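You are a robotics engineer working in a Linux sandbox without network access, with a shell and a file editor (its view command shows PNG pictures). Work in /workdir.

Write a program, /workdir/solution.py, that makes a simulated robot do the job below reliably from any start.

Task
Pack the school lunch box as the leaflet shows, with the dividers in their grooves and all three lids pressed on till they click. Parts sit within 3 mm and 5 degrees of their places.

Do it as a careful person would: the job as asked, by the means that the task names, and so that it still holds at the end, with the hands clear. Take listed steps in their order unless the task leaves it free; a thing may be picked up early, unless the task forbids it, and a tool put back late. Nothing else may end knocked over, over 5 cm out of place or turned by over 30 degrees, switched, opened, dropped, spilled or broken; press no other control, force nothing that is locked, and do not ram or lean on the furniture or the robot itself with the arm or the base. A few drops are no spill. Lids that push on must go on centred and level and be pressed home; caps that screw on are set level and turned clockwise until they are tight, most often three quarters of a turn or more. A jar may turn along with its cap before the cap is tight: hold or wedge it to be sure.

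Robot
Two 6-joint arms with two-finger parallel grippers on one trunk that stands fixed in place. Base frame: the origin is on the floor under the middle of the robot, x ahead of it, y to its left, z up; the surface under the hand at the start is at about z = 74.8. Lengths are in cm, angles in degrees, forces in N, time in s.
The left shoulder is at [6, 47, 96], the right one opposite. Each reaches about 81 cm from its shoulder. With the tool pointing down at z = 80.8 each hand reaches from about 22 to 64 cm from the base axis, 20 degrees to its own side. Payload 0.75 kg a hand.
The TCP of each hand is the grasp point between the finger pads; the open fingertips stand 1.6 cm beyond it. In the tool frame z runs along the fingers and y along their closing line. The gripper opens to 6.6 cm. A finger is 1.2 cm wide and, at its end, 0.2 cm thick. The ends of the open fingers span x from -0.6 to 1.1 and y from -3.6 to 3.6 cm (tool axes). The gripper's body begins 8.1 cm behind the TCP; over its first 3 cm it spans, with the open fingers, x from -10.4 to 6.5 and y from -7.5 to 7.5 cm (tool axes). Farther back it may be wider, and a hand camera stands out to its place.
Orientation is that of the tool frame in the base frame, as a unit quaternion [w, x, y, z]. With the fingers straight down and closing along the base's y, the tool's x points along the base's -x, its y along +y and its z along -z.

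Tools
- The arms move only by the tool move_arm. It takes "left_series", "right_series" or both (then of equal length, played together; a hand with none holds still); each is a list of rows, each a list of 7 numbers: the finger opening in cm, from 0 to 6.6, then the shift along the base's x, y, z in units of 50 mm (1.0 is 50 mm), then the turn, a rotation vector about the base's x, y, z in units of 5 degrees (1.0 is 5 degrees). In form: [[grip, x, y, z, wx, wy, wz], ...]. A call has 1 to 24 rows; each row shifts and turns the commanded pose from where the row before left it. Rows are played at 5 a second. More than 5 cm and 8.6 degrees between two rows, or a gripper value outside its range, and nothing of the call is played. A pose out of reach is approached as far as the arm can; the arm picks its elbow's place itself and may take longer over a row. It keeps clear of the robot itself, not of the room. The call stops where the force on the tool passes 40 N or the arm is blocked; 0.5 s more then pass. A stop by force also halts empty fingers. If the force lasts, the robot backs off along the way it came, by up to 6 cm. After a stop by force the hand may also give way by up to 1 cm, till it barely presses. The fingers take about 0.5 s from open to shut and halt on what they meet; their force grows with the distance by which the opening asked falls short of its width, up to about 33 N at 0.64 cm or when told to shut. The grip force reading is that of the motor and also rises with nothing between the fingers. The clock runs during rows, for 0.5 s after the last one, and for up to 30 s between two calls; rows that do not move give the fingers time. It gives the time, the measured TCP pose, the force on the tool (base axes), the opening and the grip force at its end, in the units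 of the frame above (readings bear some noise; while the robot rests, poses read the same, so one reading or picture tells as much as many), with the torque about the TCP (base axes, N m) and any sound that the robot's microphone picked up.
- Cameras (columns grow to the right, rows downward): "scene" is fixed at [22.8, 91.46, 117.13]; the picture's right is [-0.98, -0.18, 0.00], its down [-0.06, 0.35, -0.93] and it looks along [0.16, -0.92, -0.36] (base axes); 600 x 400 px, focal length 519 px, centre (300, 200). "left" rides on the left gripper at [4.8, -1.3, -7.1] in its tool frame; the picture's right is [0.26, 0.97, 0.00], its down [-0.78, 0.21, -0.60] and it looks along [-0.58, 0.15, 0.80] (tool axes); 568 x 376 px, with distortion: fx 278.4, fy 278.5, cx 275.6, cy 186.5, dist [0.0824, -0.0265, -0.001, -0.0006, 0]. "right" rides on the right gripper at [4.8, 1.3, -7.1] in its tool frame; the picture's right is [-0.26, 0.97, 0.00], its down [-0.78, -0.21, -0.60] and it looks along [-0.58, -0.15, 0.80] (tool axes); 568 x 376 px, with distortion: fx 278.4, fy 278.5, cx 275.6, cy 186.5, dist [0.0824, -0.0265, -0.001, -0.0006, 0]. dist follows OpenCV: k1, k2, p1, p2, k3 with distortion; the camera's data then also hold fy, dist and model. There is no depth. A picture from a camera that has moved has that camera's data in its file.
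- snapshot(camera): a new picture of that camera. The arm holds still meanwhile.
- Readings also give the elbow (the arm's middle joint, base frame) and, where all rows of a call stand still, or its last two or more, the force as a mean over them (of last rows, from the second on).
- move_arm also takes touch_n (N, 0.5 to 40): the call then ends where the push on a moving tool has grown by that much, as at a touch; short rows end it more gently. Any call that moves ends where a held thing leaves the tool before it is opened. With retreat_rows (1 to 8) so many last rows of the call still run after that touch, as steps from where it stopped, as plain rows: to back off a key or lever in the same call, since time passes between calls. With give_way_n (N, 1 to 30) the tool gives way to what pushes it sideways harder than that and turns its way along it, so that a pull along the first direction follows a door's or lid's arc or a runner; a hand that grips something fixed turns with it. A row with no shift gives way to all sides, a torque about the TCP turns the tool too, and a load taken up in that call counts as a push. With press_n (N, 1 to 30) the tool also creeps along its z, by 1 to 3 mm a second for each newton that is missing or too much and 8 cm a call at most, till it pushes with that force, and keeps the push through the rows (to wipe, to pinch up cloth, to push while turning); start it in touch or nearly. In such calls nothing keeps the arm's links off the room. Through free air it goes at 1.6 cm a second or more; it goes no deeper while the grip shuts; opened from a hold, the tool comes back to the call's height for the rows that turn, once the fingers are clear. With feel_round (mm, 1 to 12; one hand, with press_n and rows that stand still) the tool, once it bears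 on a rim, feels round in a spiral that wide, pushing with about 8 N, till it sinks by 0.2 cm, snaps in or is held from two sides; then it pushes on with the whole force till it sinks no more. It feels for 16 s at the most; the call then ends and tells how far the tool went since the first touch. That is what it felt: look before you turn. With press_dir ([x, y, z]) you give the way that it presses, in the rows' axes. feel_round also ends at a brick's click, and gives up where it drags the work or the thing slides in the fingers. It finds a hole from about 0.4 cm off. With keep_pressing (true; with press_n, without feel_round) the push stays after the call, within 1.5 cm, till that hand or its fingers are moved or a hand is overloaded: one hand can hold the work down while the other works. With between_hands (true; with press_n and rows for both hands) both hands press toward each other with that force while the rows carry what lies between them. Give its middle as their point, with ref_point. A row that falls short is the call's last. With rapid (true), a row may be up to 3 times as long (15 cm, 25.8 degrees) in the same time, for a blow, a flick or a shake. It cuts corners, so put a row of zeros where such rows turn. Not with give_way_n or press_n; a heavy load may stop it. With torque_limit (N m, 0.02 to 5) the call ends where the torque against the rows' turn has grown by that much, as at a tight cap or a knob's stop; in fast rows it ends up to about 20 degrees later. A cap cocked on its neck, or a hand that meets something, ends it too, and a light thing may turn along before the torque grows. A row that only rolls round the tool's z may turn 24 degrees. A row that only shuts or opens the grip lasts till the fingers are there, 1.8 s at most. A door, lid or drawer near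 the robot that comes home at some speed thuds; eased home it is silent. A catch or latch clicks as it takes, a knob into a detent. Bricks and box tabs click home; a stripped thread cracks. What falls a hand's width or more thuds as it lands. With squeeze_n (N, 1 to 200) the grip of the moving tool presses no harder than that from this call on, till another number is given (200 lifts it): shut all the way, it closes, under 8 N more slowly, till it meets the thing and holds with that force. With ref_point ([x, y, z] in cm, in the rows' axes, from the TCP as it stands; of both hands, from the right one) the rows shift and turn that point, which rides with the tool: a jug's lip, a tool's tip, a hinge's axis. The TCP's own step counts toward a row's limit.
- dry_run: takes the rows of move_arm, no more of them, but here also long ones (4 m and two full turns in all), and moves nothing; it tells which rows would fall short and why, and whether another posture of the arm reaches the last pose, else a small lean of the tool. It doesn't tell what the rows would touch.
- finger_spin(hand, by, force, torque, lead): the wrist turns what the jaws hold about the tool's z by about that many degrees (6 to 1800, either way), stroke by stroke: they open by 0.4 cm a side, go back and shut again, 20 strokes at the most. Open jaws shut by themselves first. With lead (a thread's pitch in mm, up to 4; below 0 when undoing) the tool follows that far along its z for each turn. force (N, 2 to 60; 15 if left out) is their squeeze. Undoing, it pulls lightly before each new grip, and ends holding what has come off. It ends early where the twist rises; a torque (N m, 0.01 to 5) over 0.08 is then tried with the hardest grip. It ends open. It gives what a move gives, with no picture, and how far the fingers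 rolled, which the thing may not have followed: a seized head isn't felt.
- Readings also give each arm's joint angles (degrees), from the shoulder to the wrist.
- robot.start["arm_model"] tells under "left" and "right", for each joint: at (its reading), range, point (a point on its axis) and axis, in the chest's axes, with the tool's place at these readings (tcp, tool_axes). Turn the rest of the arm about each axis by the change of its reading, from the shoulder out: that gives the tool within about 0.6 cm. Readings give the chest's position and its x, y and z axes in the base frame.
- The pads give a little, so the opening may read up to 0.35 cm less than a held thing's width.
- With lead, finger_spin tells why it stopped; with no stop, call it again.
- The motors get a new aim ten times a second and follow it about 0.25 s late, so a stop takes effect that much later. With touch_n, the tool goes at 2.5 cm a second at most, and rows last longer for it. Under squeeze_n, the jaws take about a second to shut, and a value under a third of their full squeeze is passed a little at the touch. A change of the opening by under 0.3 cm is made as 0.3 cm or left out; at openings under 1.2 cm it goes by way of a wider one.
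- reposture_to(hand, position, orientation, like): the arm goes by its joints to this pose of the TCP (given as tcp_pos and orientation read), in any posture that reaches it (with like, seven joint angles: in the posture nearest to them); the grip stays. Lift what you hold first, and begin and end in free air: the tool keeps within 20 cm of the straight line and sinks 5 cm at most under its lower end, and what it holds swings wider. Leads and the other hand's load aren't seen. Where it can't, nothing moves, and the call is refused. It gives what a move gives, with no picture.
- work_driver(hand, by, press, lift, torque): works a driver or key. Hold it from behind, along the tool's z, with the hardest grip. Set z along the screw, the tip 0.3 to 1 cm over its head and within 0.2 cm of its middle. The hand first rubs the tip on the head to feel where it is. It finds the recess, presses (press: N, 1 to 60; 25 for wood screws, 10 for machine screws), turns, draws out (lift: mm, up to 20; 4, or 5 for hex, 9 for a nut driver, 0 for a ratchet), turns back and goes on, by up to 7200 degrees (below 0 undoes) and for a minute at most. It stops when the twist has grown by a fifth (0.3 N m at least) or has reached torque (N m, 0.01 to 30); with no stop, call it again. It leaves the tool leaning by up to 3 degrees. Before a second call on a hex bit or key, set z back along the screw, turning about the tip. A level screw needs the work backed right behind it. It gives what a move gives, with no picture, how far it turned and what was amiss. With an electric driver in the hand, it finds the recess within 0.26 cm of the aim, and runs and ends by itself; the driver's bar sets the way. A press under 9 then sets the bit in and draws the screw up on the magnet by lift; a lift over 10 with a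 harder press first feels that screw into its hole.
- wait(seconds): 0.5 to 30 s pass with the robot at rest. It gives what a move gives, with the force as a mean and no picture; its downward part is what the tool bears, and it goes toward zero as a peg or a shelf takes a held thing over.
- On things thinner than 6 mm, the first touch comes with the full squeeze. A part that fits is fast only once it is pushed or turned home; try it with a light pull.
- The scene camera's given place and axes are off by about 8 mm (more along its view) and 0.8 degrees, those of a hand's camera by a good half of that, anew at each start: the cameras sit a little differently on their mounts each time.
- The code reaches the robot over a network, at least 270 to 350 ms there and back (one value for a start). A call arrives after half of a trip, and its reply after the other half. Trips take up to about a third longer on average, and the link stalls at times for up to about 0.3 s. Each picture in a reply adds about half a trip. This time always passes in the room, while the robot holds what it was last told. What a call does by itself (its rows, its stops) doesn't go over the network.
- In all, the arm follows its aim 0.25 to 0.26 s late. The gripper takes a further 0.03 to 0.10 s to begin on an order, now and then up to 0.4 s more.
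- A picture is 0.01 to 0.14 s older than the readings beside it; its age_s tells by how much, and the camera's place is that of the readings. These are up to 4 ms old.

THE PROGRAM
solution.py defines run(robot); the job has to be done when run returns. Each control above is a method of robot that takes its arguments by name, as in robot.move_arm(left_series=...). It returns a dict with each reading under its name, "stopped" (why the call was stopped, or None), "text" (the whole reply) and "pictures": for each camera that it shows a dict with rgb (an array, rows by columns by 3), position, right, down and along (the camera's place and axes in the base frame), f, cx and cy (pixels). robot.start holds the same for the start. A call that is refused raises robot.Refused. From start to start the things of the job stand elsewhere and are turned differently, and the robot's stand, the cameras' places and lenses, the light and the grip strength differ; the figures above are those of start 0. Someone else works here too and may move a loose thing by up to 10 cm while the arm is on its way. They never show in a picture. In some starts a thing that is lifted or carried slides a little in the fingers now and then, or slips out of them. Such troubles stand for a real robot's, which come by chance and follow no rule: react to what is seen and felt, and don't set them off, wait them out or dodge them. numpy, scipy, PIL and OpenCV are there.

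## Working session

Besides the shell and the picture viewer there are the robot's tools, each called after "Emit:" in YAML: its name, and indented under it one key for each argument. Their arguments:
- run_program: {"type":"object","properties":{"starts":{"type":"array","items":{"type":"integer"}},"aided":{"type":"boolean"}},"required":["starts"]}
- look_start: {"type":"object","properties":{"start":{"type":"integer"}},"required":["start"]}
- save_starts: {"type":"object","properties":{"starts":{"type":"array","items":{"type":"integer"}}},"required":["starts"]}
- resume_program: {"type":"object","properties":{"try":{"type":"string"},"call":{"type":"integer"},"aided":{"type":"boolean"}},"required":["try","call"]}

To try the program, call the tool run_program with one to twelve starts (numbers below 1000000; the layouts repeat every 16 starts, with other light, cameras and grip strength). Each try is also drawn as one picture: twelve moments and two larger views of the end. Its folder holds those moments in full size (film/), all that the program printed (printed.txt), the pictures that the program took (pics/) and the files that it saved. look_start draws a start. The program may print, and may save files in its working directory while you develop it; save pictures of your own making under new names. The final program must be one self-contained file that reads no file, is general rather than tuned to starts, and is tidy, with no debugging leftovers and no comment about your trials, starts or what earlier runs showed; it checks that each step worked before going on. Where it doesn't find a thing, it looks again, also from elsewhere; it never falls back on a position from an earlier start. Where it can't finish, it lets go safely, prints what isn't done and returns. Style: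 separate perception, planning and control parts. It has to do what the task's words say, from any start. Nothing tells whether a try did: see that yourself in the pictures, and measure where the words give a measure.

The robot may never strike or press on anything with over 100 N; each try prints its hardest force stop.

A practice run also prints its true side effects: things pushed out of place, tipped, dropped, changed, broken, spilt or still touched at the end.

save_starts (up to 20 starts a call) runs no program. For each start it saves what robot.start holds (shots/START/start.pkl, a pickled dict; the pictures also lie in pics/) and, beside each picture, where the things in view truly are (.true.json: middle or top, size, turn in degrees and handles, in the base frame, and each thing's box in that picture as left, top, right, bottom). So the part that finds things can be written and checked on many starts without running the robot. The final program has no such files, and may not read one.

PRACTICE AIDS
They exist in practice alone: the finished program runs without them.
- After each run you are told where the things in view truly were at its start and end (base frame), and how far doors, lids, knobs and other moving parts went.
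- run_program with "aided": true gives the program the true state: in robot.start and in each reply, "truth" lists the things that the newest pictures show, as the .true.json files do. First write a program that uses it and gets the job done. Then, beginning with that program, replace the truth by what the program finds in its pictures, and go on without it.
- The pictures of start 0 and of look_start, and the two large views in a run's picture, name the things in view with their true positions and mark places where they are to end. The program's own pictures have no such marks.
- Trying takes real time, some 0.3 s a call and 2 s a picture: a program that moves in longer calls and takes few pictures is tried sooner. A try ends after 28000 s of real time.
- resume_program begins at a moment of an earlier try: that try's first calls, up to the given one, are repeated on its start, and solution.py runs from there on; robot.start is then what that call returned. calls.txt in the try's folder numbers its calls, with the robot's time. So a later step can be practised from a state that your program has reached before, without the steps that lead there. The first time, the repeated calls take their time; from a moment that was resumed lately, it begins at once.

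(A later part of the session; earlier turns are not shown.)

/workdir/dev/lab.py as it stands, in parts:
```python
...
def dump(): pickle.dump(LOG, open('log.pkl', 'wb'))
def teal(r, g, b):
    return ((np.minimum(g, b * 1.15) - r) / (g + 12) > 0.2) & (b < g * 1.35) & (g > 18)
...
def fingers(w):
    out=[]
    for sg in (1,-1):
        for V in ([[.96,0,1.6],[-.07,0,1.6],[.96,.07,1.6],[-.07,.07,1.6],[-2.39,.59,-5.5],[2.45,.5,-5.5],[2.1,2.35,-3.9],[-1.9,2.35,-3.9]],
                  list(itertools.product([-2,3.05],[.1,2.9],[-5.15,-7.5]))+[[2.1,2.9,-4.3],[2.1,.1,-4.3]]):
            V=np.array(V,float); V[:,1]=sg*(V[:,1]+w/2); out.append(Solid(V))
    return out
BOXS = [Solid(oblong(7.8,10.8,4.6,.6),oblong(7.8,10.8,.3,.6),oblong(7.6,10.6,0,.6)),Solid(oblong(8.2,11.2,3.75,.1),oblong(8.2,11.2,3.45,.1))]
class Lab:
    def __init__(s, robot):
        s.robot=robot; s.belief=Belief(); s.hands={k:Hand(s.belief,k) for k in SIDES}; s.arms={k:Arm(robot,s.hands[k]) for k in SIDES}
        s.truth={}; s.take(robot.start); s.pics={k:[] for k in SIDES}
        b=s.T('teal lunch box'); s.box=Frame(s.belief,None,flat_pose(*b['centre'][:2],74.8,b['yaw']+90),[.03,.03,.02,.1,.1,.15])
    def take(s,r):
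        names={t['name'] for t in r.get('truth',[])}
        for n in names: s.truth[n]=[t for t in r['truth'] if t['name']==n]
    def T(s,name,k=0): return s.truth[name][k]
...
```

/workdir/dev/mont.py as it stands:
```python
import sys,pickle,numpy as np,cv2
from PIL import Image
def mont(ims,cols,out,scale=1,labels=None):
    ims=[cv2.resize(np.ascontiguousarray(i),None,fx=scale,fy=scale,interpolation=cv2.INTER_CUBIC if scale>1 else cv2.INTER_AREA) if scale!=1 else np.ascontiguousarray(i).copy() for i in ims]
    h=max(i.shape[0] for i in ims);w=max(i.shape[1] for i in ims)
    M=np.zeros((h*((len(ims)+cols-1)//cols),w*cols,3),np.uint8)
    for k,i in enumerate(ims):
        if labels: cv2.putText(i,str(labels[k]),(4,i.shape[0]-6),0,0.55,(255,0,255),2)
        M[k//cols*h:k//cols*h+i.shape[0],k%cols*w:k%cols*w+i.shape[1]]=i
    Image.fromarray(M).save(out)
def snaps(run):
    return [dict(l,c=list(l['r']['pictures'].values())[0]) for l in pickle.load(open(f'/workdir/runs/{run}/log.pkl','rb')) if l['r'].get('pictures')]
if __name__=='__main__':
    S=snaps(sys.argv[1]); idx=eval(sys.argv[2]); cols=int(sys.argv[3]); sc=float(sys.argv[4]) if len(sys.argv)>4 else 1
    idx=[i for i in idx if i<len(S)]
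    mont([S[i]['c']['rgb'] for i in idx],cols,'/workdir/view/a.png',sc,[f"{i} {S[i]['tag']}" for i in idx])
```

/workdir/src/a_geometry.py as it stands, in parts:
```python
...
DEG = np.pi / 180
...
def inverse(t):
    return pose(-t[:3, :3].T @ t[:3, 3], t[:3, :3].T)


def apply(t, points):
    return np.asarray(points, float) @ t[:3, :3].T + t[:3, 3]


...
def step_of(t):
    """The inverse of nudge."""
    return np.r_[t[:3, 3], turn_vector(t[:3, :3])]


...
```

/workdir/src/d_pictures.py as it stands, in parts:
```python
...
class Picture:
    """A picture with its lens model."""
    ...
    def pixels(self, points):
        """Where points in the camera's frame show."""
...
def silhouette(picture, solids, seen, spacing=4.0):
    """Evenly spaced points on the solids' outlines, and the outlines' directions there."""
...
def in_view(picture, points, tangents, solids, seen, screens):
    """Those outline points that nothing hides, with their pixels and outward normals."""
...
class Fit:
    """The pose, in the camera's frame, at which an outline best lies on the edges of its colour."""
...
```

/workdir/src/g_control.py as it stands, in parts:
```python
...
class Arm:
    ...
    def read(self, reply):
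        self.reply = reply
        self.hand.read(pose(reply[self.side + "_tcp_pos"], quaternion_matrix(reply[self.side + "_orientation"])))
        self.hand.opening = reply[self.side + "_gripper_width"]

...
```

```bash
cd /workdir && python3 - <<'EOF'
import sys; sys.path.insert(0,'dev')
from mont import *
for run in ['007_start14','007_start4','007_start6']:
    S=snaps(run); print(run,[(i,s['tag'][:9]) for i,s in enumerate(S) if s['tag']!='box'])
S=snaps('007_start14')
idx=[i for i,s in enumerate(S) if s['tag'] in('groove','leaflet','gripper')]
mont([S[i]['c']['rgb'] for i in idx],3,'view/a.png',1,idx)
EOF
```

```text
007_start14 [(6, 'groove'), (7, 'groove'), (8, 'groove'), (9, 'groove'), (10, 'groove'), (11, 'groove'), (12, 'groove'), (13, 'leaflet'), (14, 'leaflet'), (15, 'long divi'), (16, 'long divi'), (17, 'long divi'), (18, 'long divi'), (19, 'long divi'), (20, 'short div'), (21, 'short div'), (22, 'short div'), (23, 'short div'), (24, 'short div'), (25, 'lunch box'), (26, 'lunch box'), (27, 'lunch box'), (28, 'lunch box'), (29, 'lunch box'), (35, 'freezer b'), (36, 'purple sn'), (37, 'yellow sn'), (38, 'yellow sn'), (39, 'yellow sn'), (40, 'yellow po'), (41, 'yellow po'), (42, 'yellow po'), (43, 'satsuma'), (44, 'satsuma'), (45, 'satsuma'), (46, 'chocolate'), (47, 'chocolate'), (48, 'chocolate'), (49, 'sandwich '), (50, 'sandwich '), (51, 'gripper'), (52, 'gripper')]
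007_start4 [(6, 'groove'), (7, 'groove'), (8, 'groove'), (9, 'groove'), (10, 'leaflet'), (11, 'long divi'), (12, 'long divi'), (13, 'long divi'), (14, 'long divi'), (15, 'long divi'), (16, 'short div'), (17, 'short div'), (18, 'short div'), (19, 'short div'), (20, 'short div'), (21, 'lunch box'), (22, 'lunch box'), (23, 'lunch box'), (24, 'lunch box'), (25, 'lunch box'), (32, 'freezer b'), (33, 'freezer b'), (34, 'freezer b'), (35, 'purple sn'), (36, 'purple sn'), (37, 'purple sn'), (38, 'yellow sn'), (39, 'yellow sn'), (40, 'yellow sn'), (41, 'yellow po'), (42, 'yellow po'), (43, 'yellow po'), (44, 'satsuma'), (45, 'satsuma'), (46, 'satsuma'), (47, 'chocolate'), (48, 'chocolate'), (49, 'chocolate'), (50, 'sandwich '), (51, 'sandwich '), (52, 'sandwich '), (53, 'gripper'), (54, 'gripper')]
007_start6 [(6, 'groove'), (7, 'groove'), (8, 'groove'), (9, 'groove'), (10, 'leaflet'), (11, 'long divi'), (12, 'long divi'), (13, 'long divi'), (14, 'long divi'), (15, 'long divi'), (16, 'short div'), (17, 'short div'), (18, 'short div'), (19, 'short div'), (20, 'lunch box'), (21, 'lunch box'), (22, 'lunch box'), (23, 'lunch box'), (24, 'lunch box'), (31, 'freezer b'), (32, 'freezer b'), (33, 'freezer b'), (34, 'purple sn'), (35, 'purple sn'), (36, 'purple sn'), (37, 'yellow sn'), (38, 'yellow sn'), (39, 'yellow sn'), (40, 'yellow po'), (41, 'yellow po'), (42, 'yellow po'), (43, 'satsuma'), (44, 'satsuma'), (45, 'satsuma'), (46, 'chocolate'), (47, 'chocolate'), (48, 'chocolate'), (49, 'sandwich '), (50, 'sandwich '), (51, 'sandwich '), (52, 'gripper'), (53, 'gripper')]
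```

View /workdir/view/a.png

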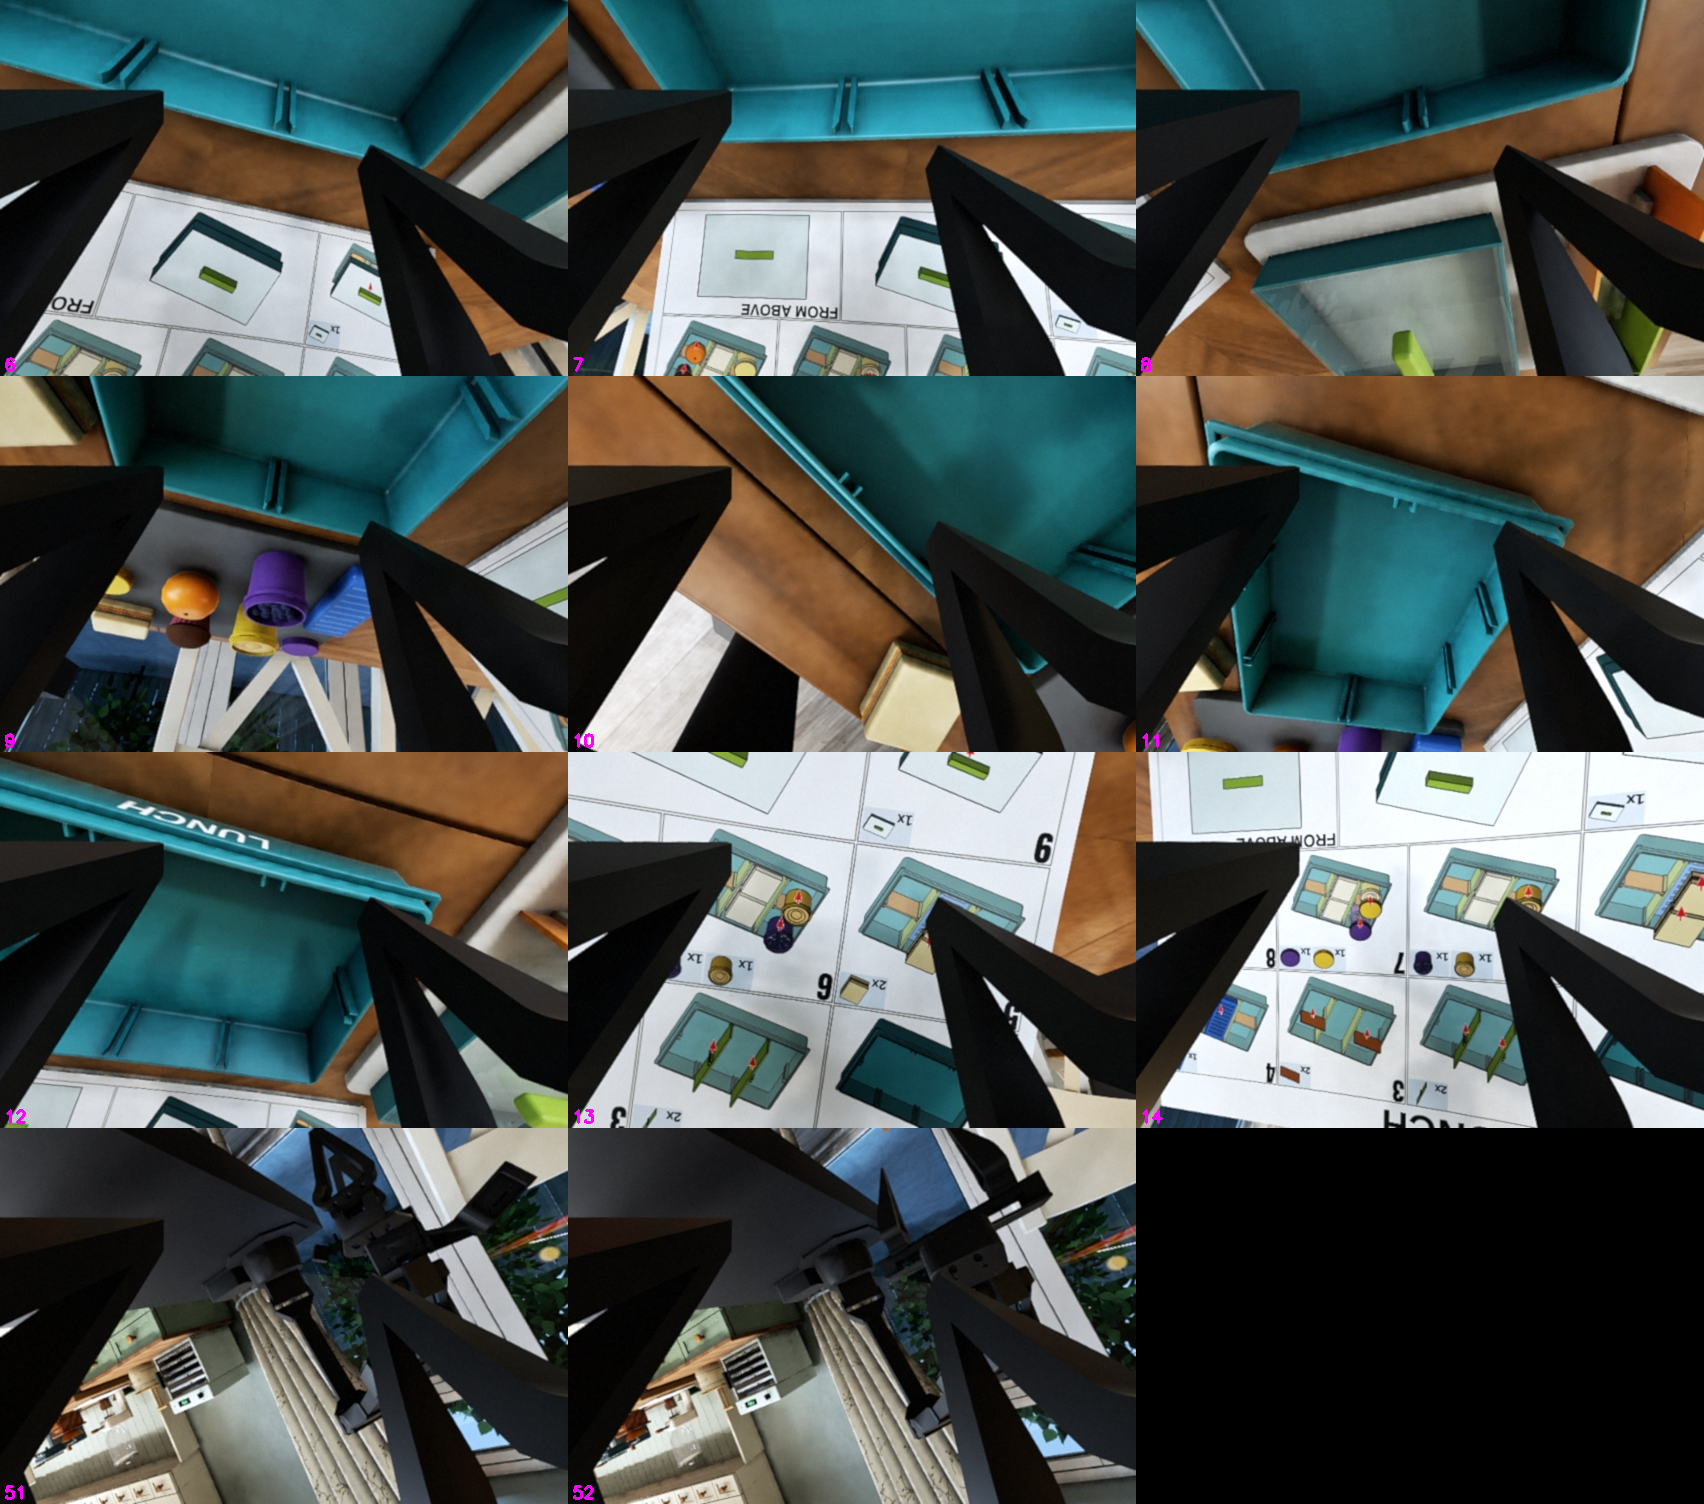

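```bash
cd /workdir && cat > dev/an.py <<'EOF'
import sys; sys.path.insert(0,'/workdir/dev')
for f in ['a_geometry','b_kinematics','c_belief','d_pictures']: exec(open(f'/workdir/src/{f}.py').read())
from mont import mont, snaps
np.set_printoptions(precision=2,suppress=True,linewidth=180)
def rect(s,o,u,v,w,h,res=40,frame=np.eye(4)):
    """orthographic view of a plane: origin o (centre), unit axes u (right), v (down), size w x h"""
    p=Picture(s['c']); U,V=np.meshgrid((np.arange(w*res)+.5)/res-w/2,(np.arange(h*res)+.5)/res-h/2)
    P=np.asarray(o)+U[...,None]*np.asarray(u)+V[...,None]*np.asarray(v)
    m=p.pixels(apply(inverse(s['cam'])@frame,P)).astype(np.float32)
    return cv2.remap(s['c']['rgb'],m[...,0],m[...,1],cv2.INTER_CUBIC)
def grid(im,res,step=1,col=(255,0,255)):
    im=im.copy(); h,w=im.shape[:2]
    for x in np.arange(w/2%(res*step),w,res*step):
        for y in np.arange(h/2%(res*step),h,res*step):
            cv2.circle(im,(int(x),int(y)),3 if abs(x-w/2)<1 and abs(y-h/2)<1 else 1,col,-1)
    return im
def gam(im,g=.55): return (255*(im/255.)**g).astype(np.uint8)
EOF
python3 - <<'EOF'
exec(open('/workdir/dev/an.py').read())
ims=[]
for run in ['007_start14','007_start4']:
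    S=[s for s in snaps(run) if s['tag']=='gripper']
    ims.append(grid(gam(rect(S[0],[0,0,-8],X,Z,26,24,20,S[0]['other']),.4),20,2))
    ims.append(grid(gam(rect(S[1],[0,0,-8],Y,Z,26,24,20,S[1]['other']),.4),20,2))
mont(ims,2,'/workdir/view/a.png')
EOF
```

```text
(no output)
```

View /workdir/view/a.png

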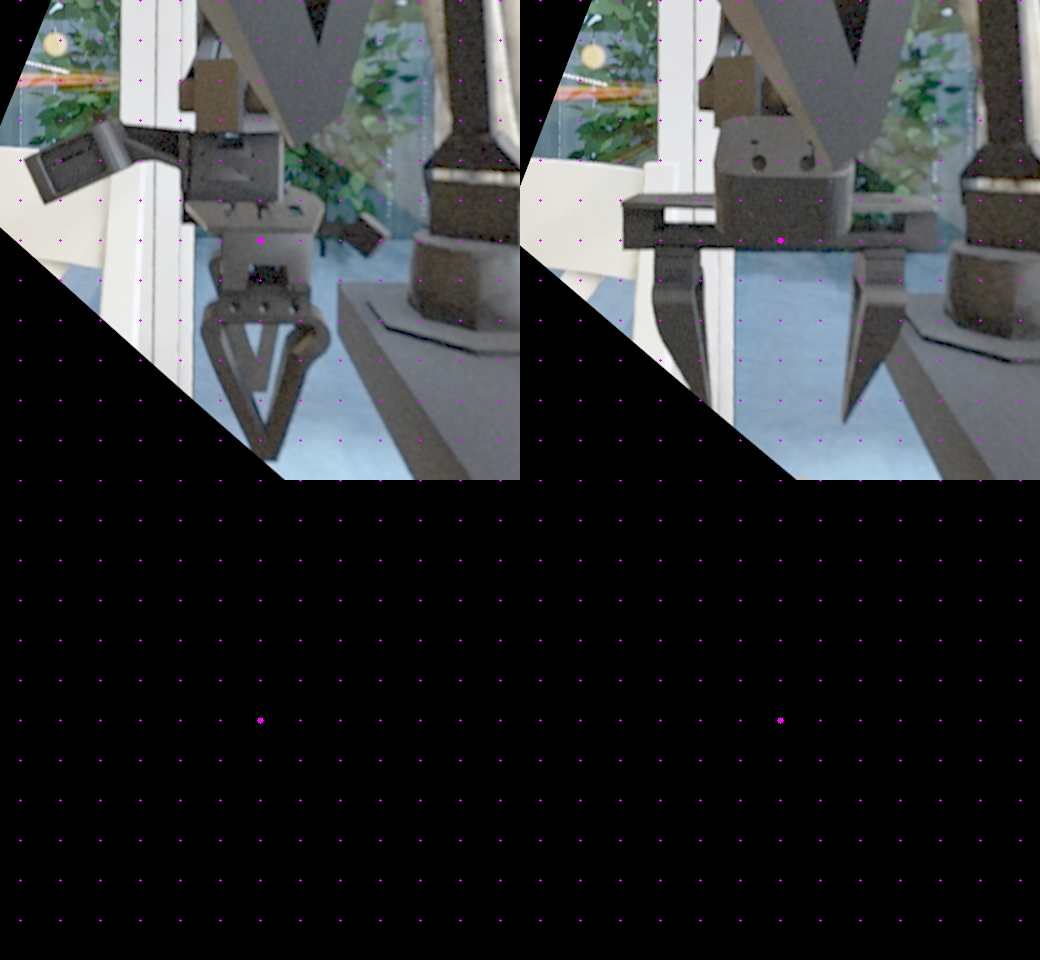

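```bash
cd /workdir && python3 - <<'EOF'
exec(open('/workdir/dev/an.py').read())
S=snaps('007_start14'); ims=[]
def R(i,o,u,v): return grid(gam(rect(S[i],o,u,v,7,6,80,S[i]['box']),.8),80,.5)
ims+=[R(6,[7.1,3.5,2.5],-Y,-Z),R(7,[7.1,-3.5,2.5],-Y,-Z),R(8,[0,10.1,2.5],X,-Z),R(9,[0,-10.1,2.5],-X,-Z)]
ims+=[R(10,[-7.5,3.5,4.6],X,-Y),R(11,[0,10.5,4.6],X,-Y),R(12,[-7.5,3.5,4.6],X,-Y),R(6,[7.5,3.5,4.6],X,-Y),R(7,[7.5,-3.5,4.6],X,-Y)]
mont(ims,3,'/workdir/view/a.png')
EOF
```

```text
(no output)
```

View /workdir/view/a.png

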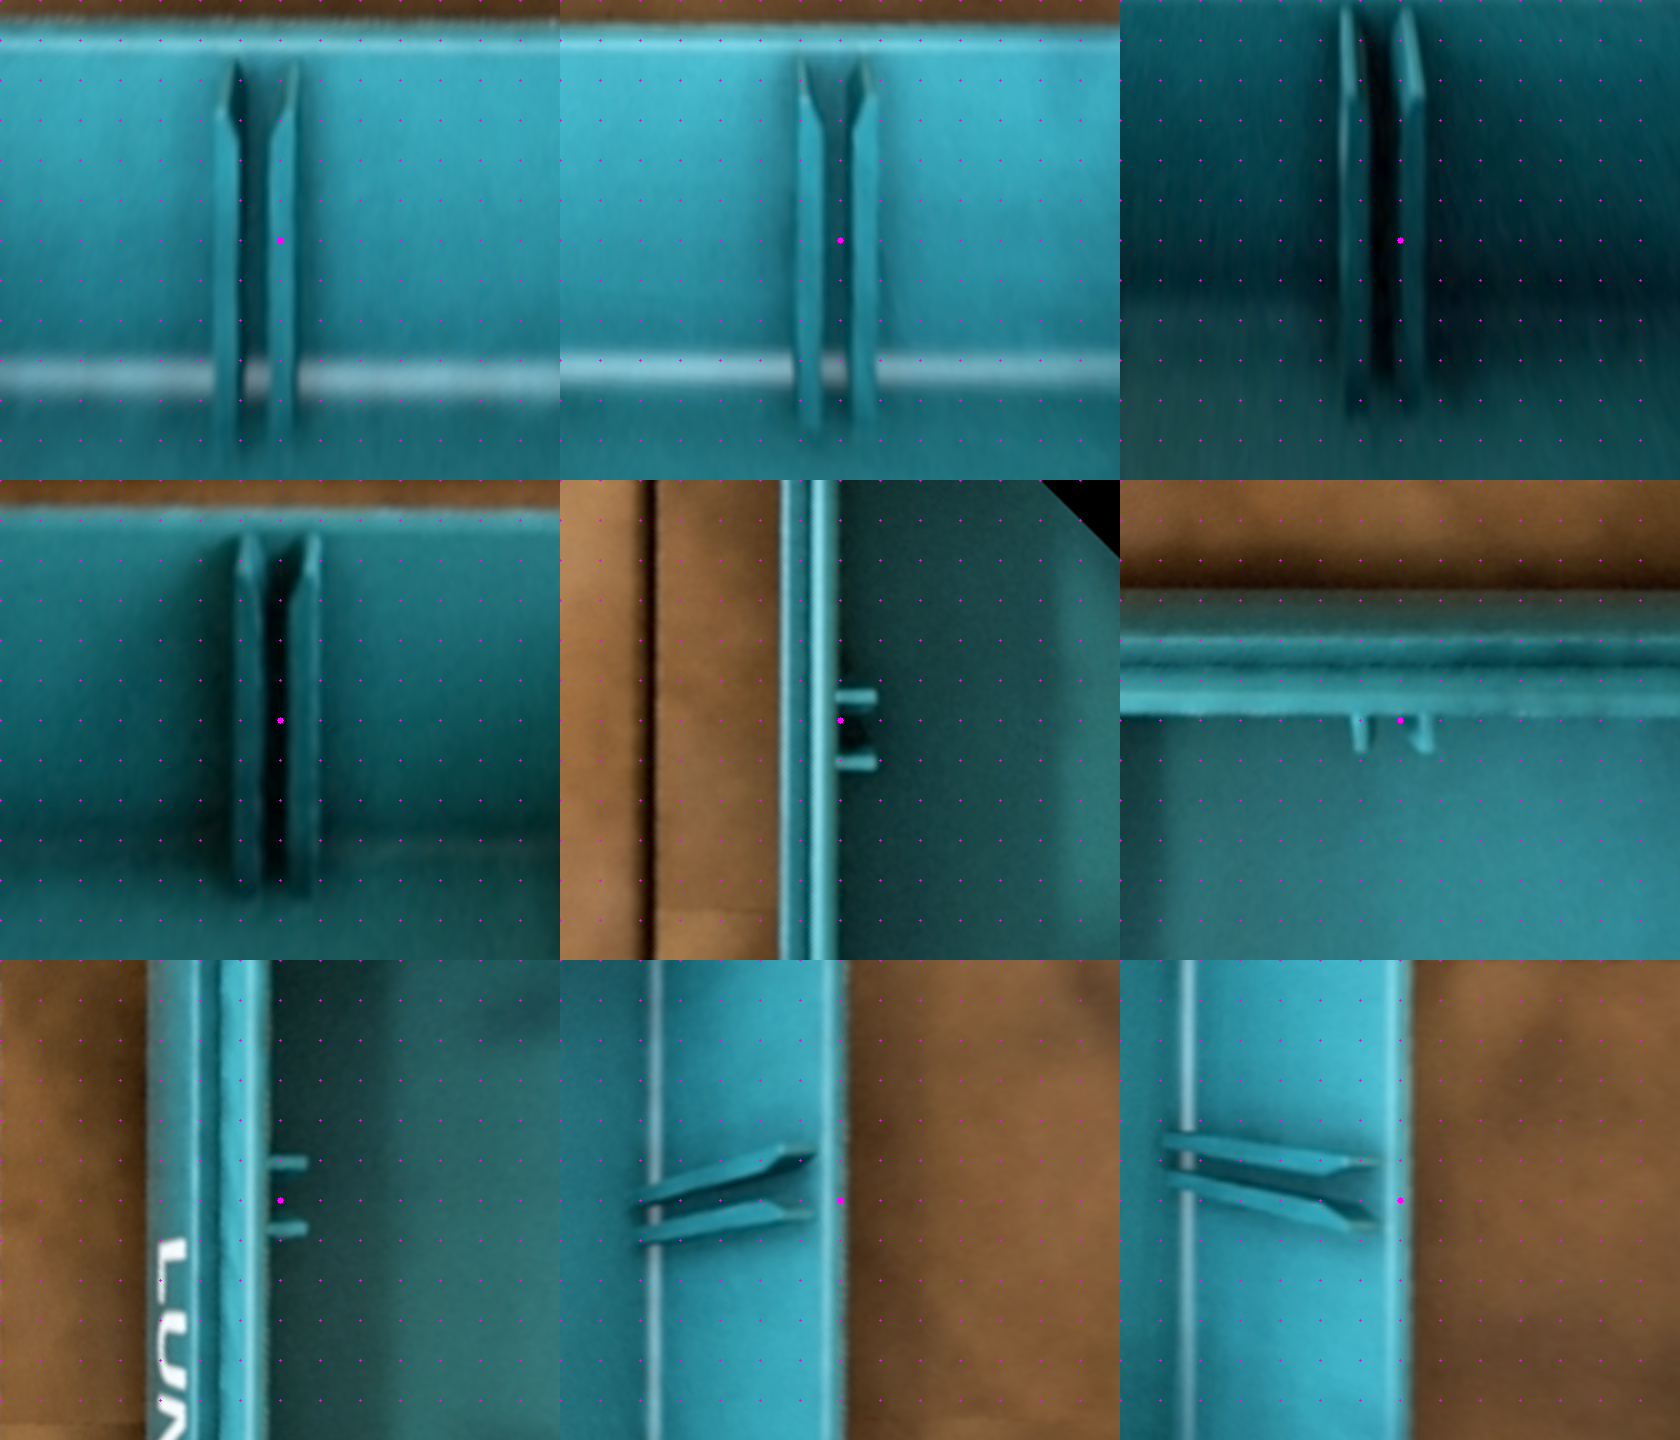

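```bash
cd /workdir && cat >> dev/an.py <<'EOF'
src=open('/workdir/dev/lab.py').read(); exec(src[src.index('def teal'):src.index('class Lab')])
def refit(s,solids=None,colour=None,T=None,sig=(.3,.3,.3,.6,.6,.6)):
    solids=solids or BOXS; colour=colour or teal; T=s['box'] if T is None else T
    p=Picture(s['c']); guess=inverse(s['cam'])@T; scr=[(inverse(s['tool'])@s['cam'],fingers(s['opening']))]
    f=Fit(p,colour,lambda T:in_view(p,*silhouette(p,solids,T),solids,T,scr),guess,np.diag(sig)**2)
    return f,dict(s,cam=T@inverse(f.pose))
EOF
python3 - <<'EOF'
exec(open('/workdir/dev/an.py').read())
ims=[]
for run,idx in [('007_start14',[1,3,4,6,7,12]),('007_start4',[1,4,6,7])]:
    S=snaps(run)
    for i in idx:
        f,s=refit(S[i]); print(run,i,f.matched,f.expected,step_of(inverse(S[i]['box'])@S[i]['cam']@f.pose))
        ims.append(grid(gam(rect(s,[7.0,0,2.5],-Y,-Z,14,5,60,s['box']),.8),60,.5))
mont(ims,2,'/workdir/view/a.png')
S=snaps('007_start14'); n=np.array([-np.cos(31*DEG),0,np.sin(31*DEG)]); v=np.array([-np.sin(31*DEG),0,-np.cos(31*DEG)])
ims=[rect(S[i],[74.2,13.8+3,88.1],-Y,v,30,24,32) for i in (13,14)]
for run in ['007_start4','007_start6']:
    S=snaps(run); ims.append(rect(S[10],[74.2,3.8+3,88.1],-Y,v,30,24,32))
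mont(ims,2,'/workdir/view/b.png')
EOF
```

```text
007_start14 1 193 199 [-0.   -0.01 -0.    0.11 -0.07  0.  ]
007_start14 3 189 189 [ 0.02 -0.01 -0.01  0.06 -0.44  0.06]
007_start14 4 125 134 [-0.01 -0.01  0.   -0.04  0.02 -0.08]
007_start14 6 115 115 [-0.21  0.1  -0.07  0.15 -0.14  0.02]
007_start14 7 120 120 [-0.04  0.15 -0.17  0.08 -0.02 -0.05]
007_start14 12 176 205 [-0.1  -0.04 -0.05  0.05  0.2  -0.12]
007_start4 1 174 184 [-0.02  0.02  0.01  0.4  -0.47  0.53]
007_start4 4 155 175 [-0.16 -0.14  0.17  0.04  0.27  0.17]
007_start4 6 114 114 [-0.27  0.07 -0.01 -0.06  0.06  0.13]
007_start4 7 144 144 [-0.3  -0.11  0.15 -0.27 -0.27 -0.13]
```

View /workdir/view/a.png

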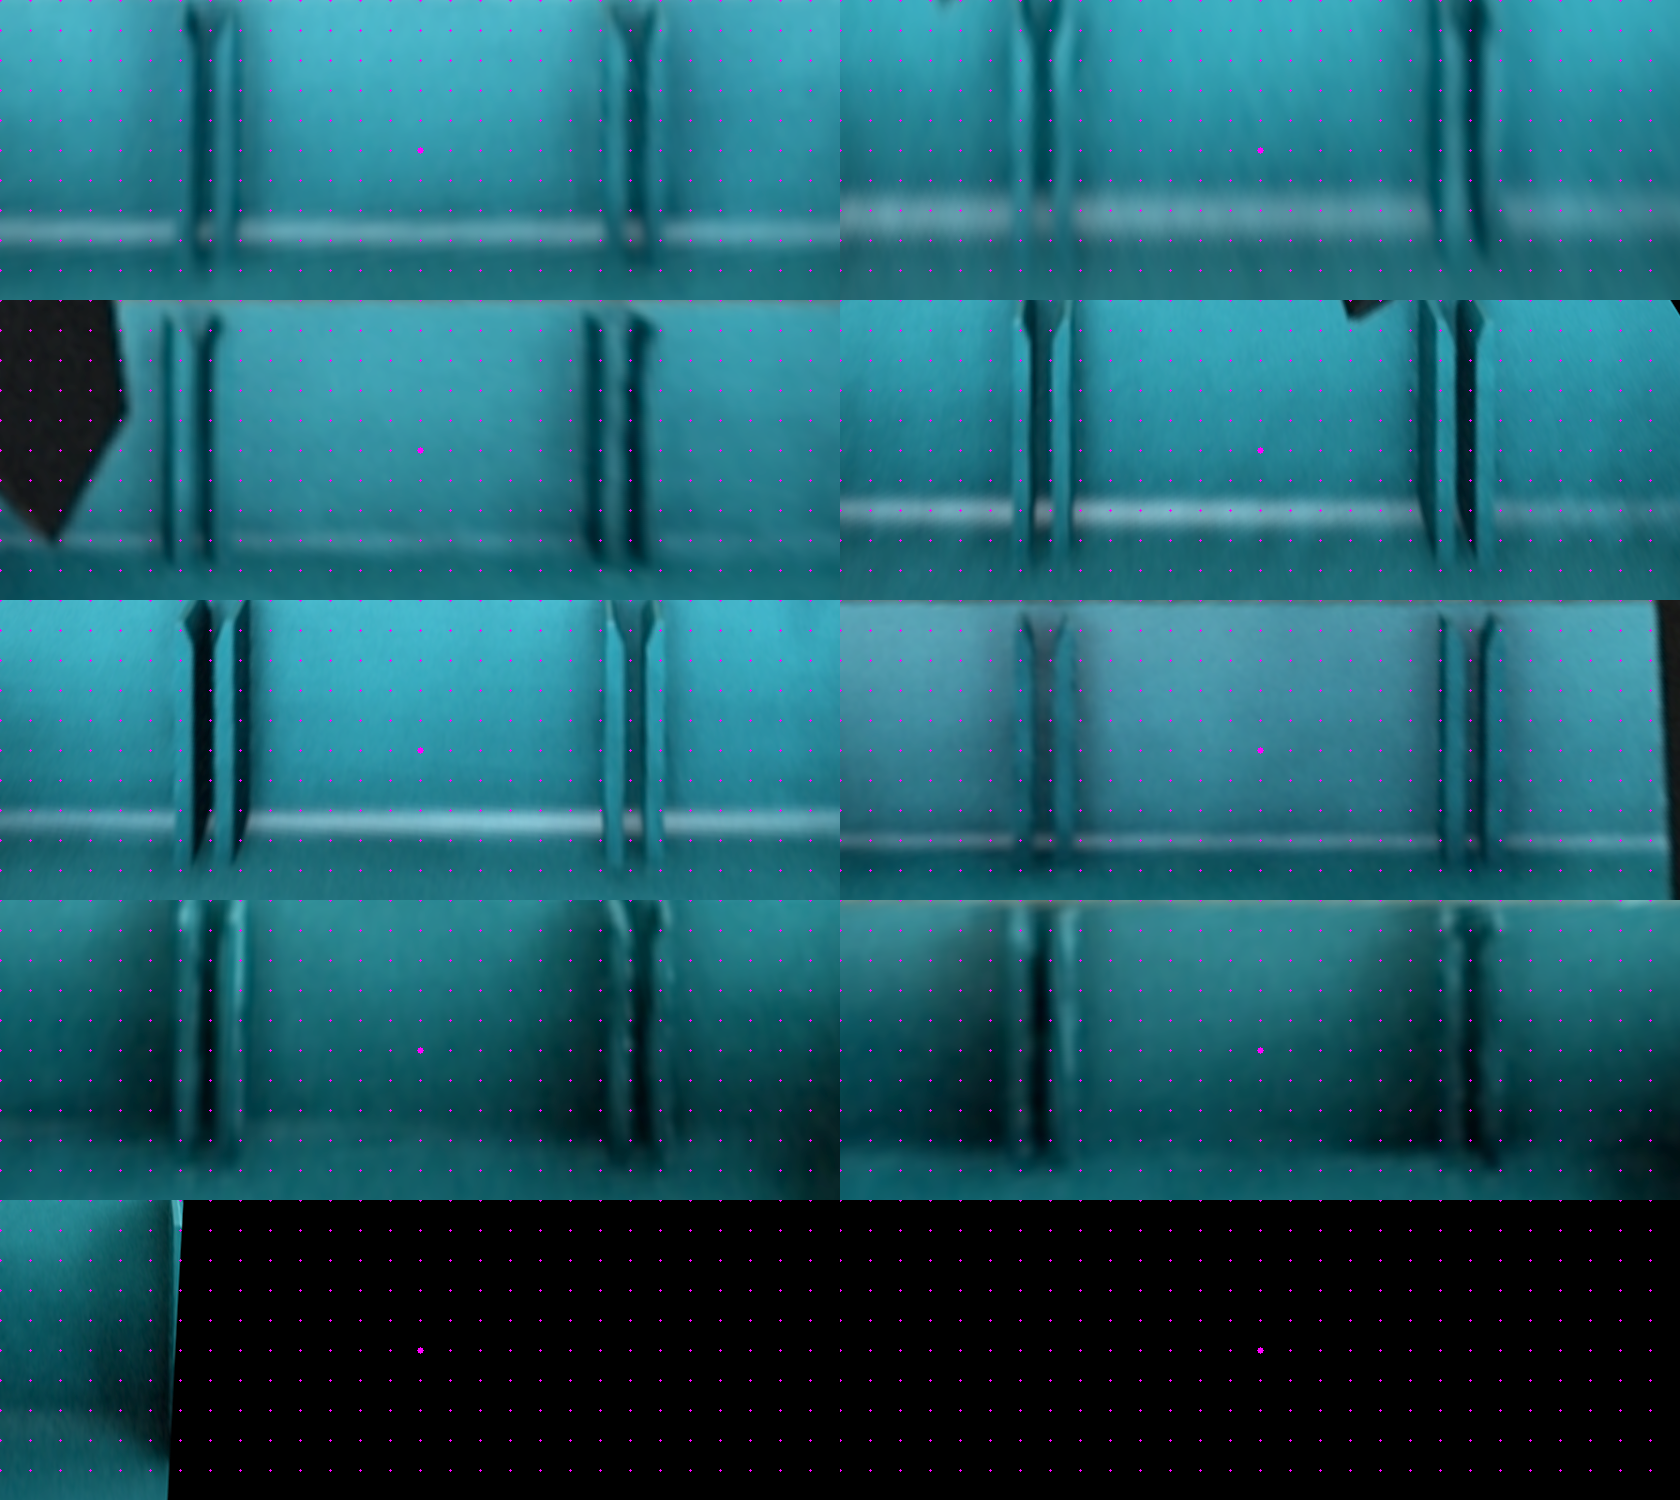

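View /workdir/view/b.png

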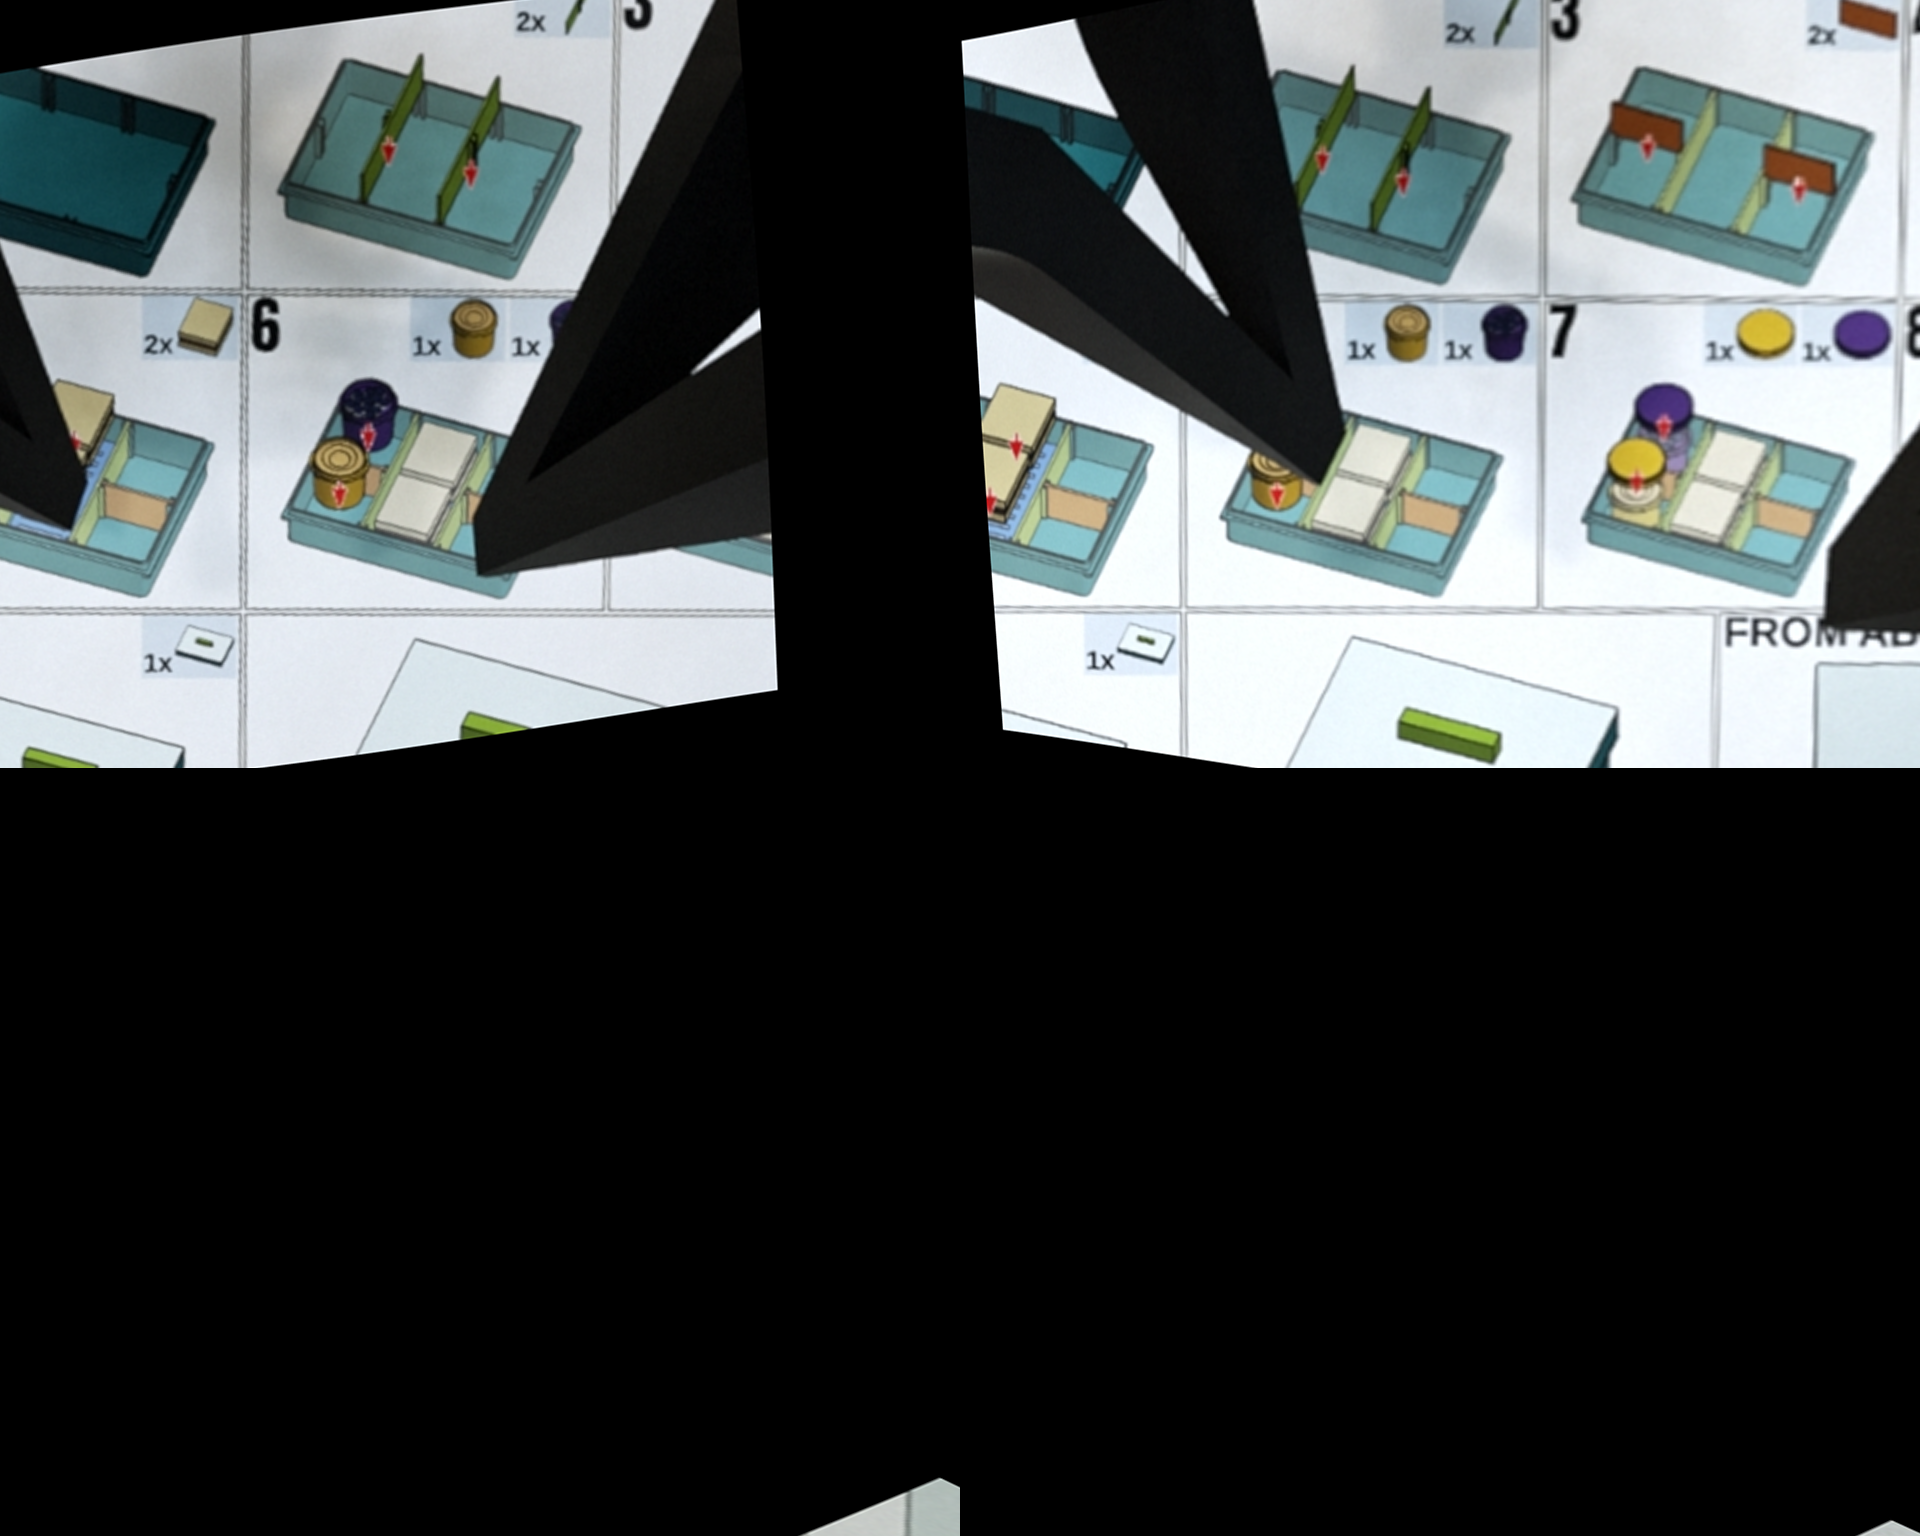

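```bash
cd /workdir && python3 - <<'EOF'
exec(open('/workdir/dev/an.py').read())
S=snaps('007_start14'); v=np.array([-np.sin(31*DEG),0,-np.cos(31*DEG)]); o=np.array([74.2,16.8,88.1])
def at(px,py): return o-Y*(px/32-15)+v*(py/32-12)
ims=[rect(S[13],at(420,490),-Y,v,10,8,95),rect(S[14],at(1718-960,490),-Y,v,10,8,95),rect(S[14],at(1362-960,490),-Y,v,10,8,95),rect(S[13],at(428,165),-Y,v,10,8,95)]
mont(ims,2,'/workdir/view/b.png')
EOF
```

```text
(no output)
```

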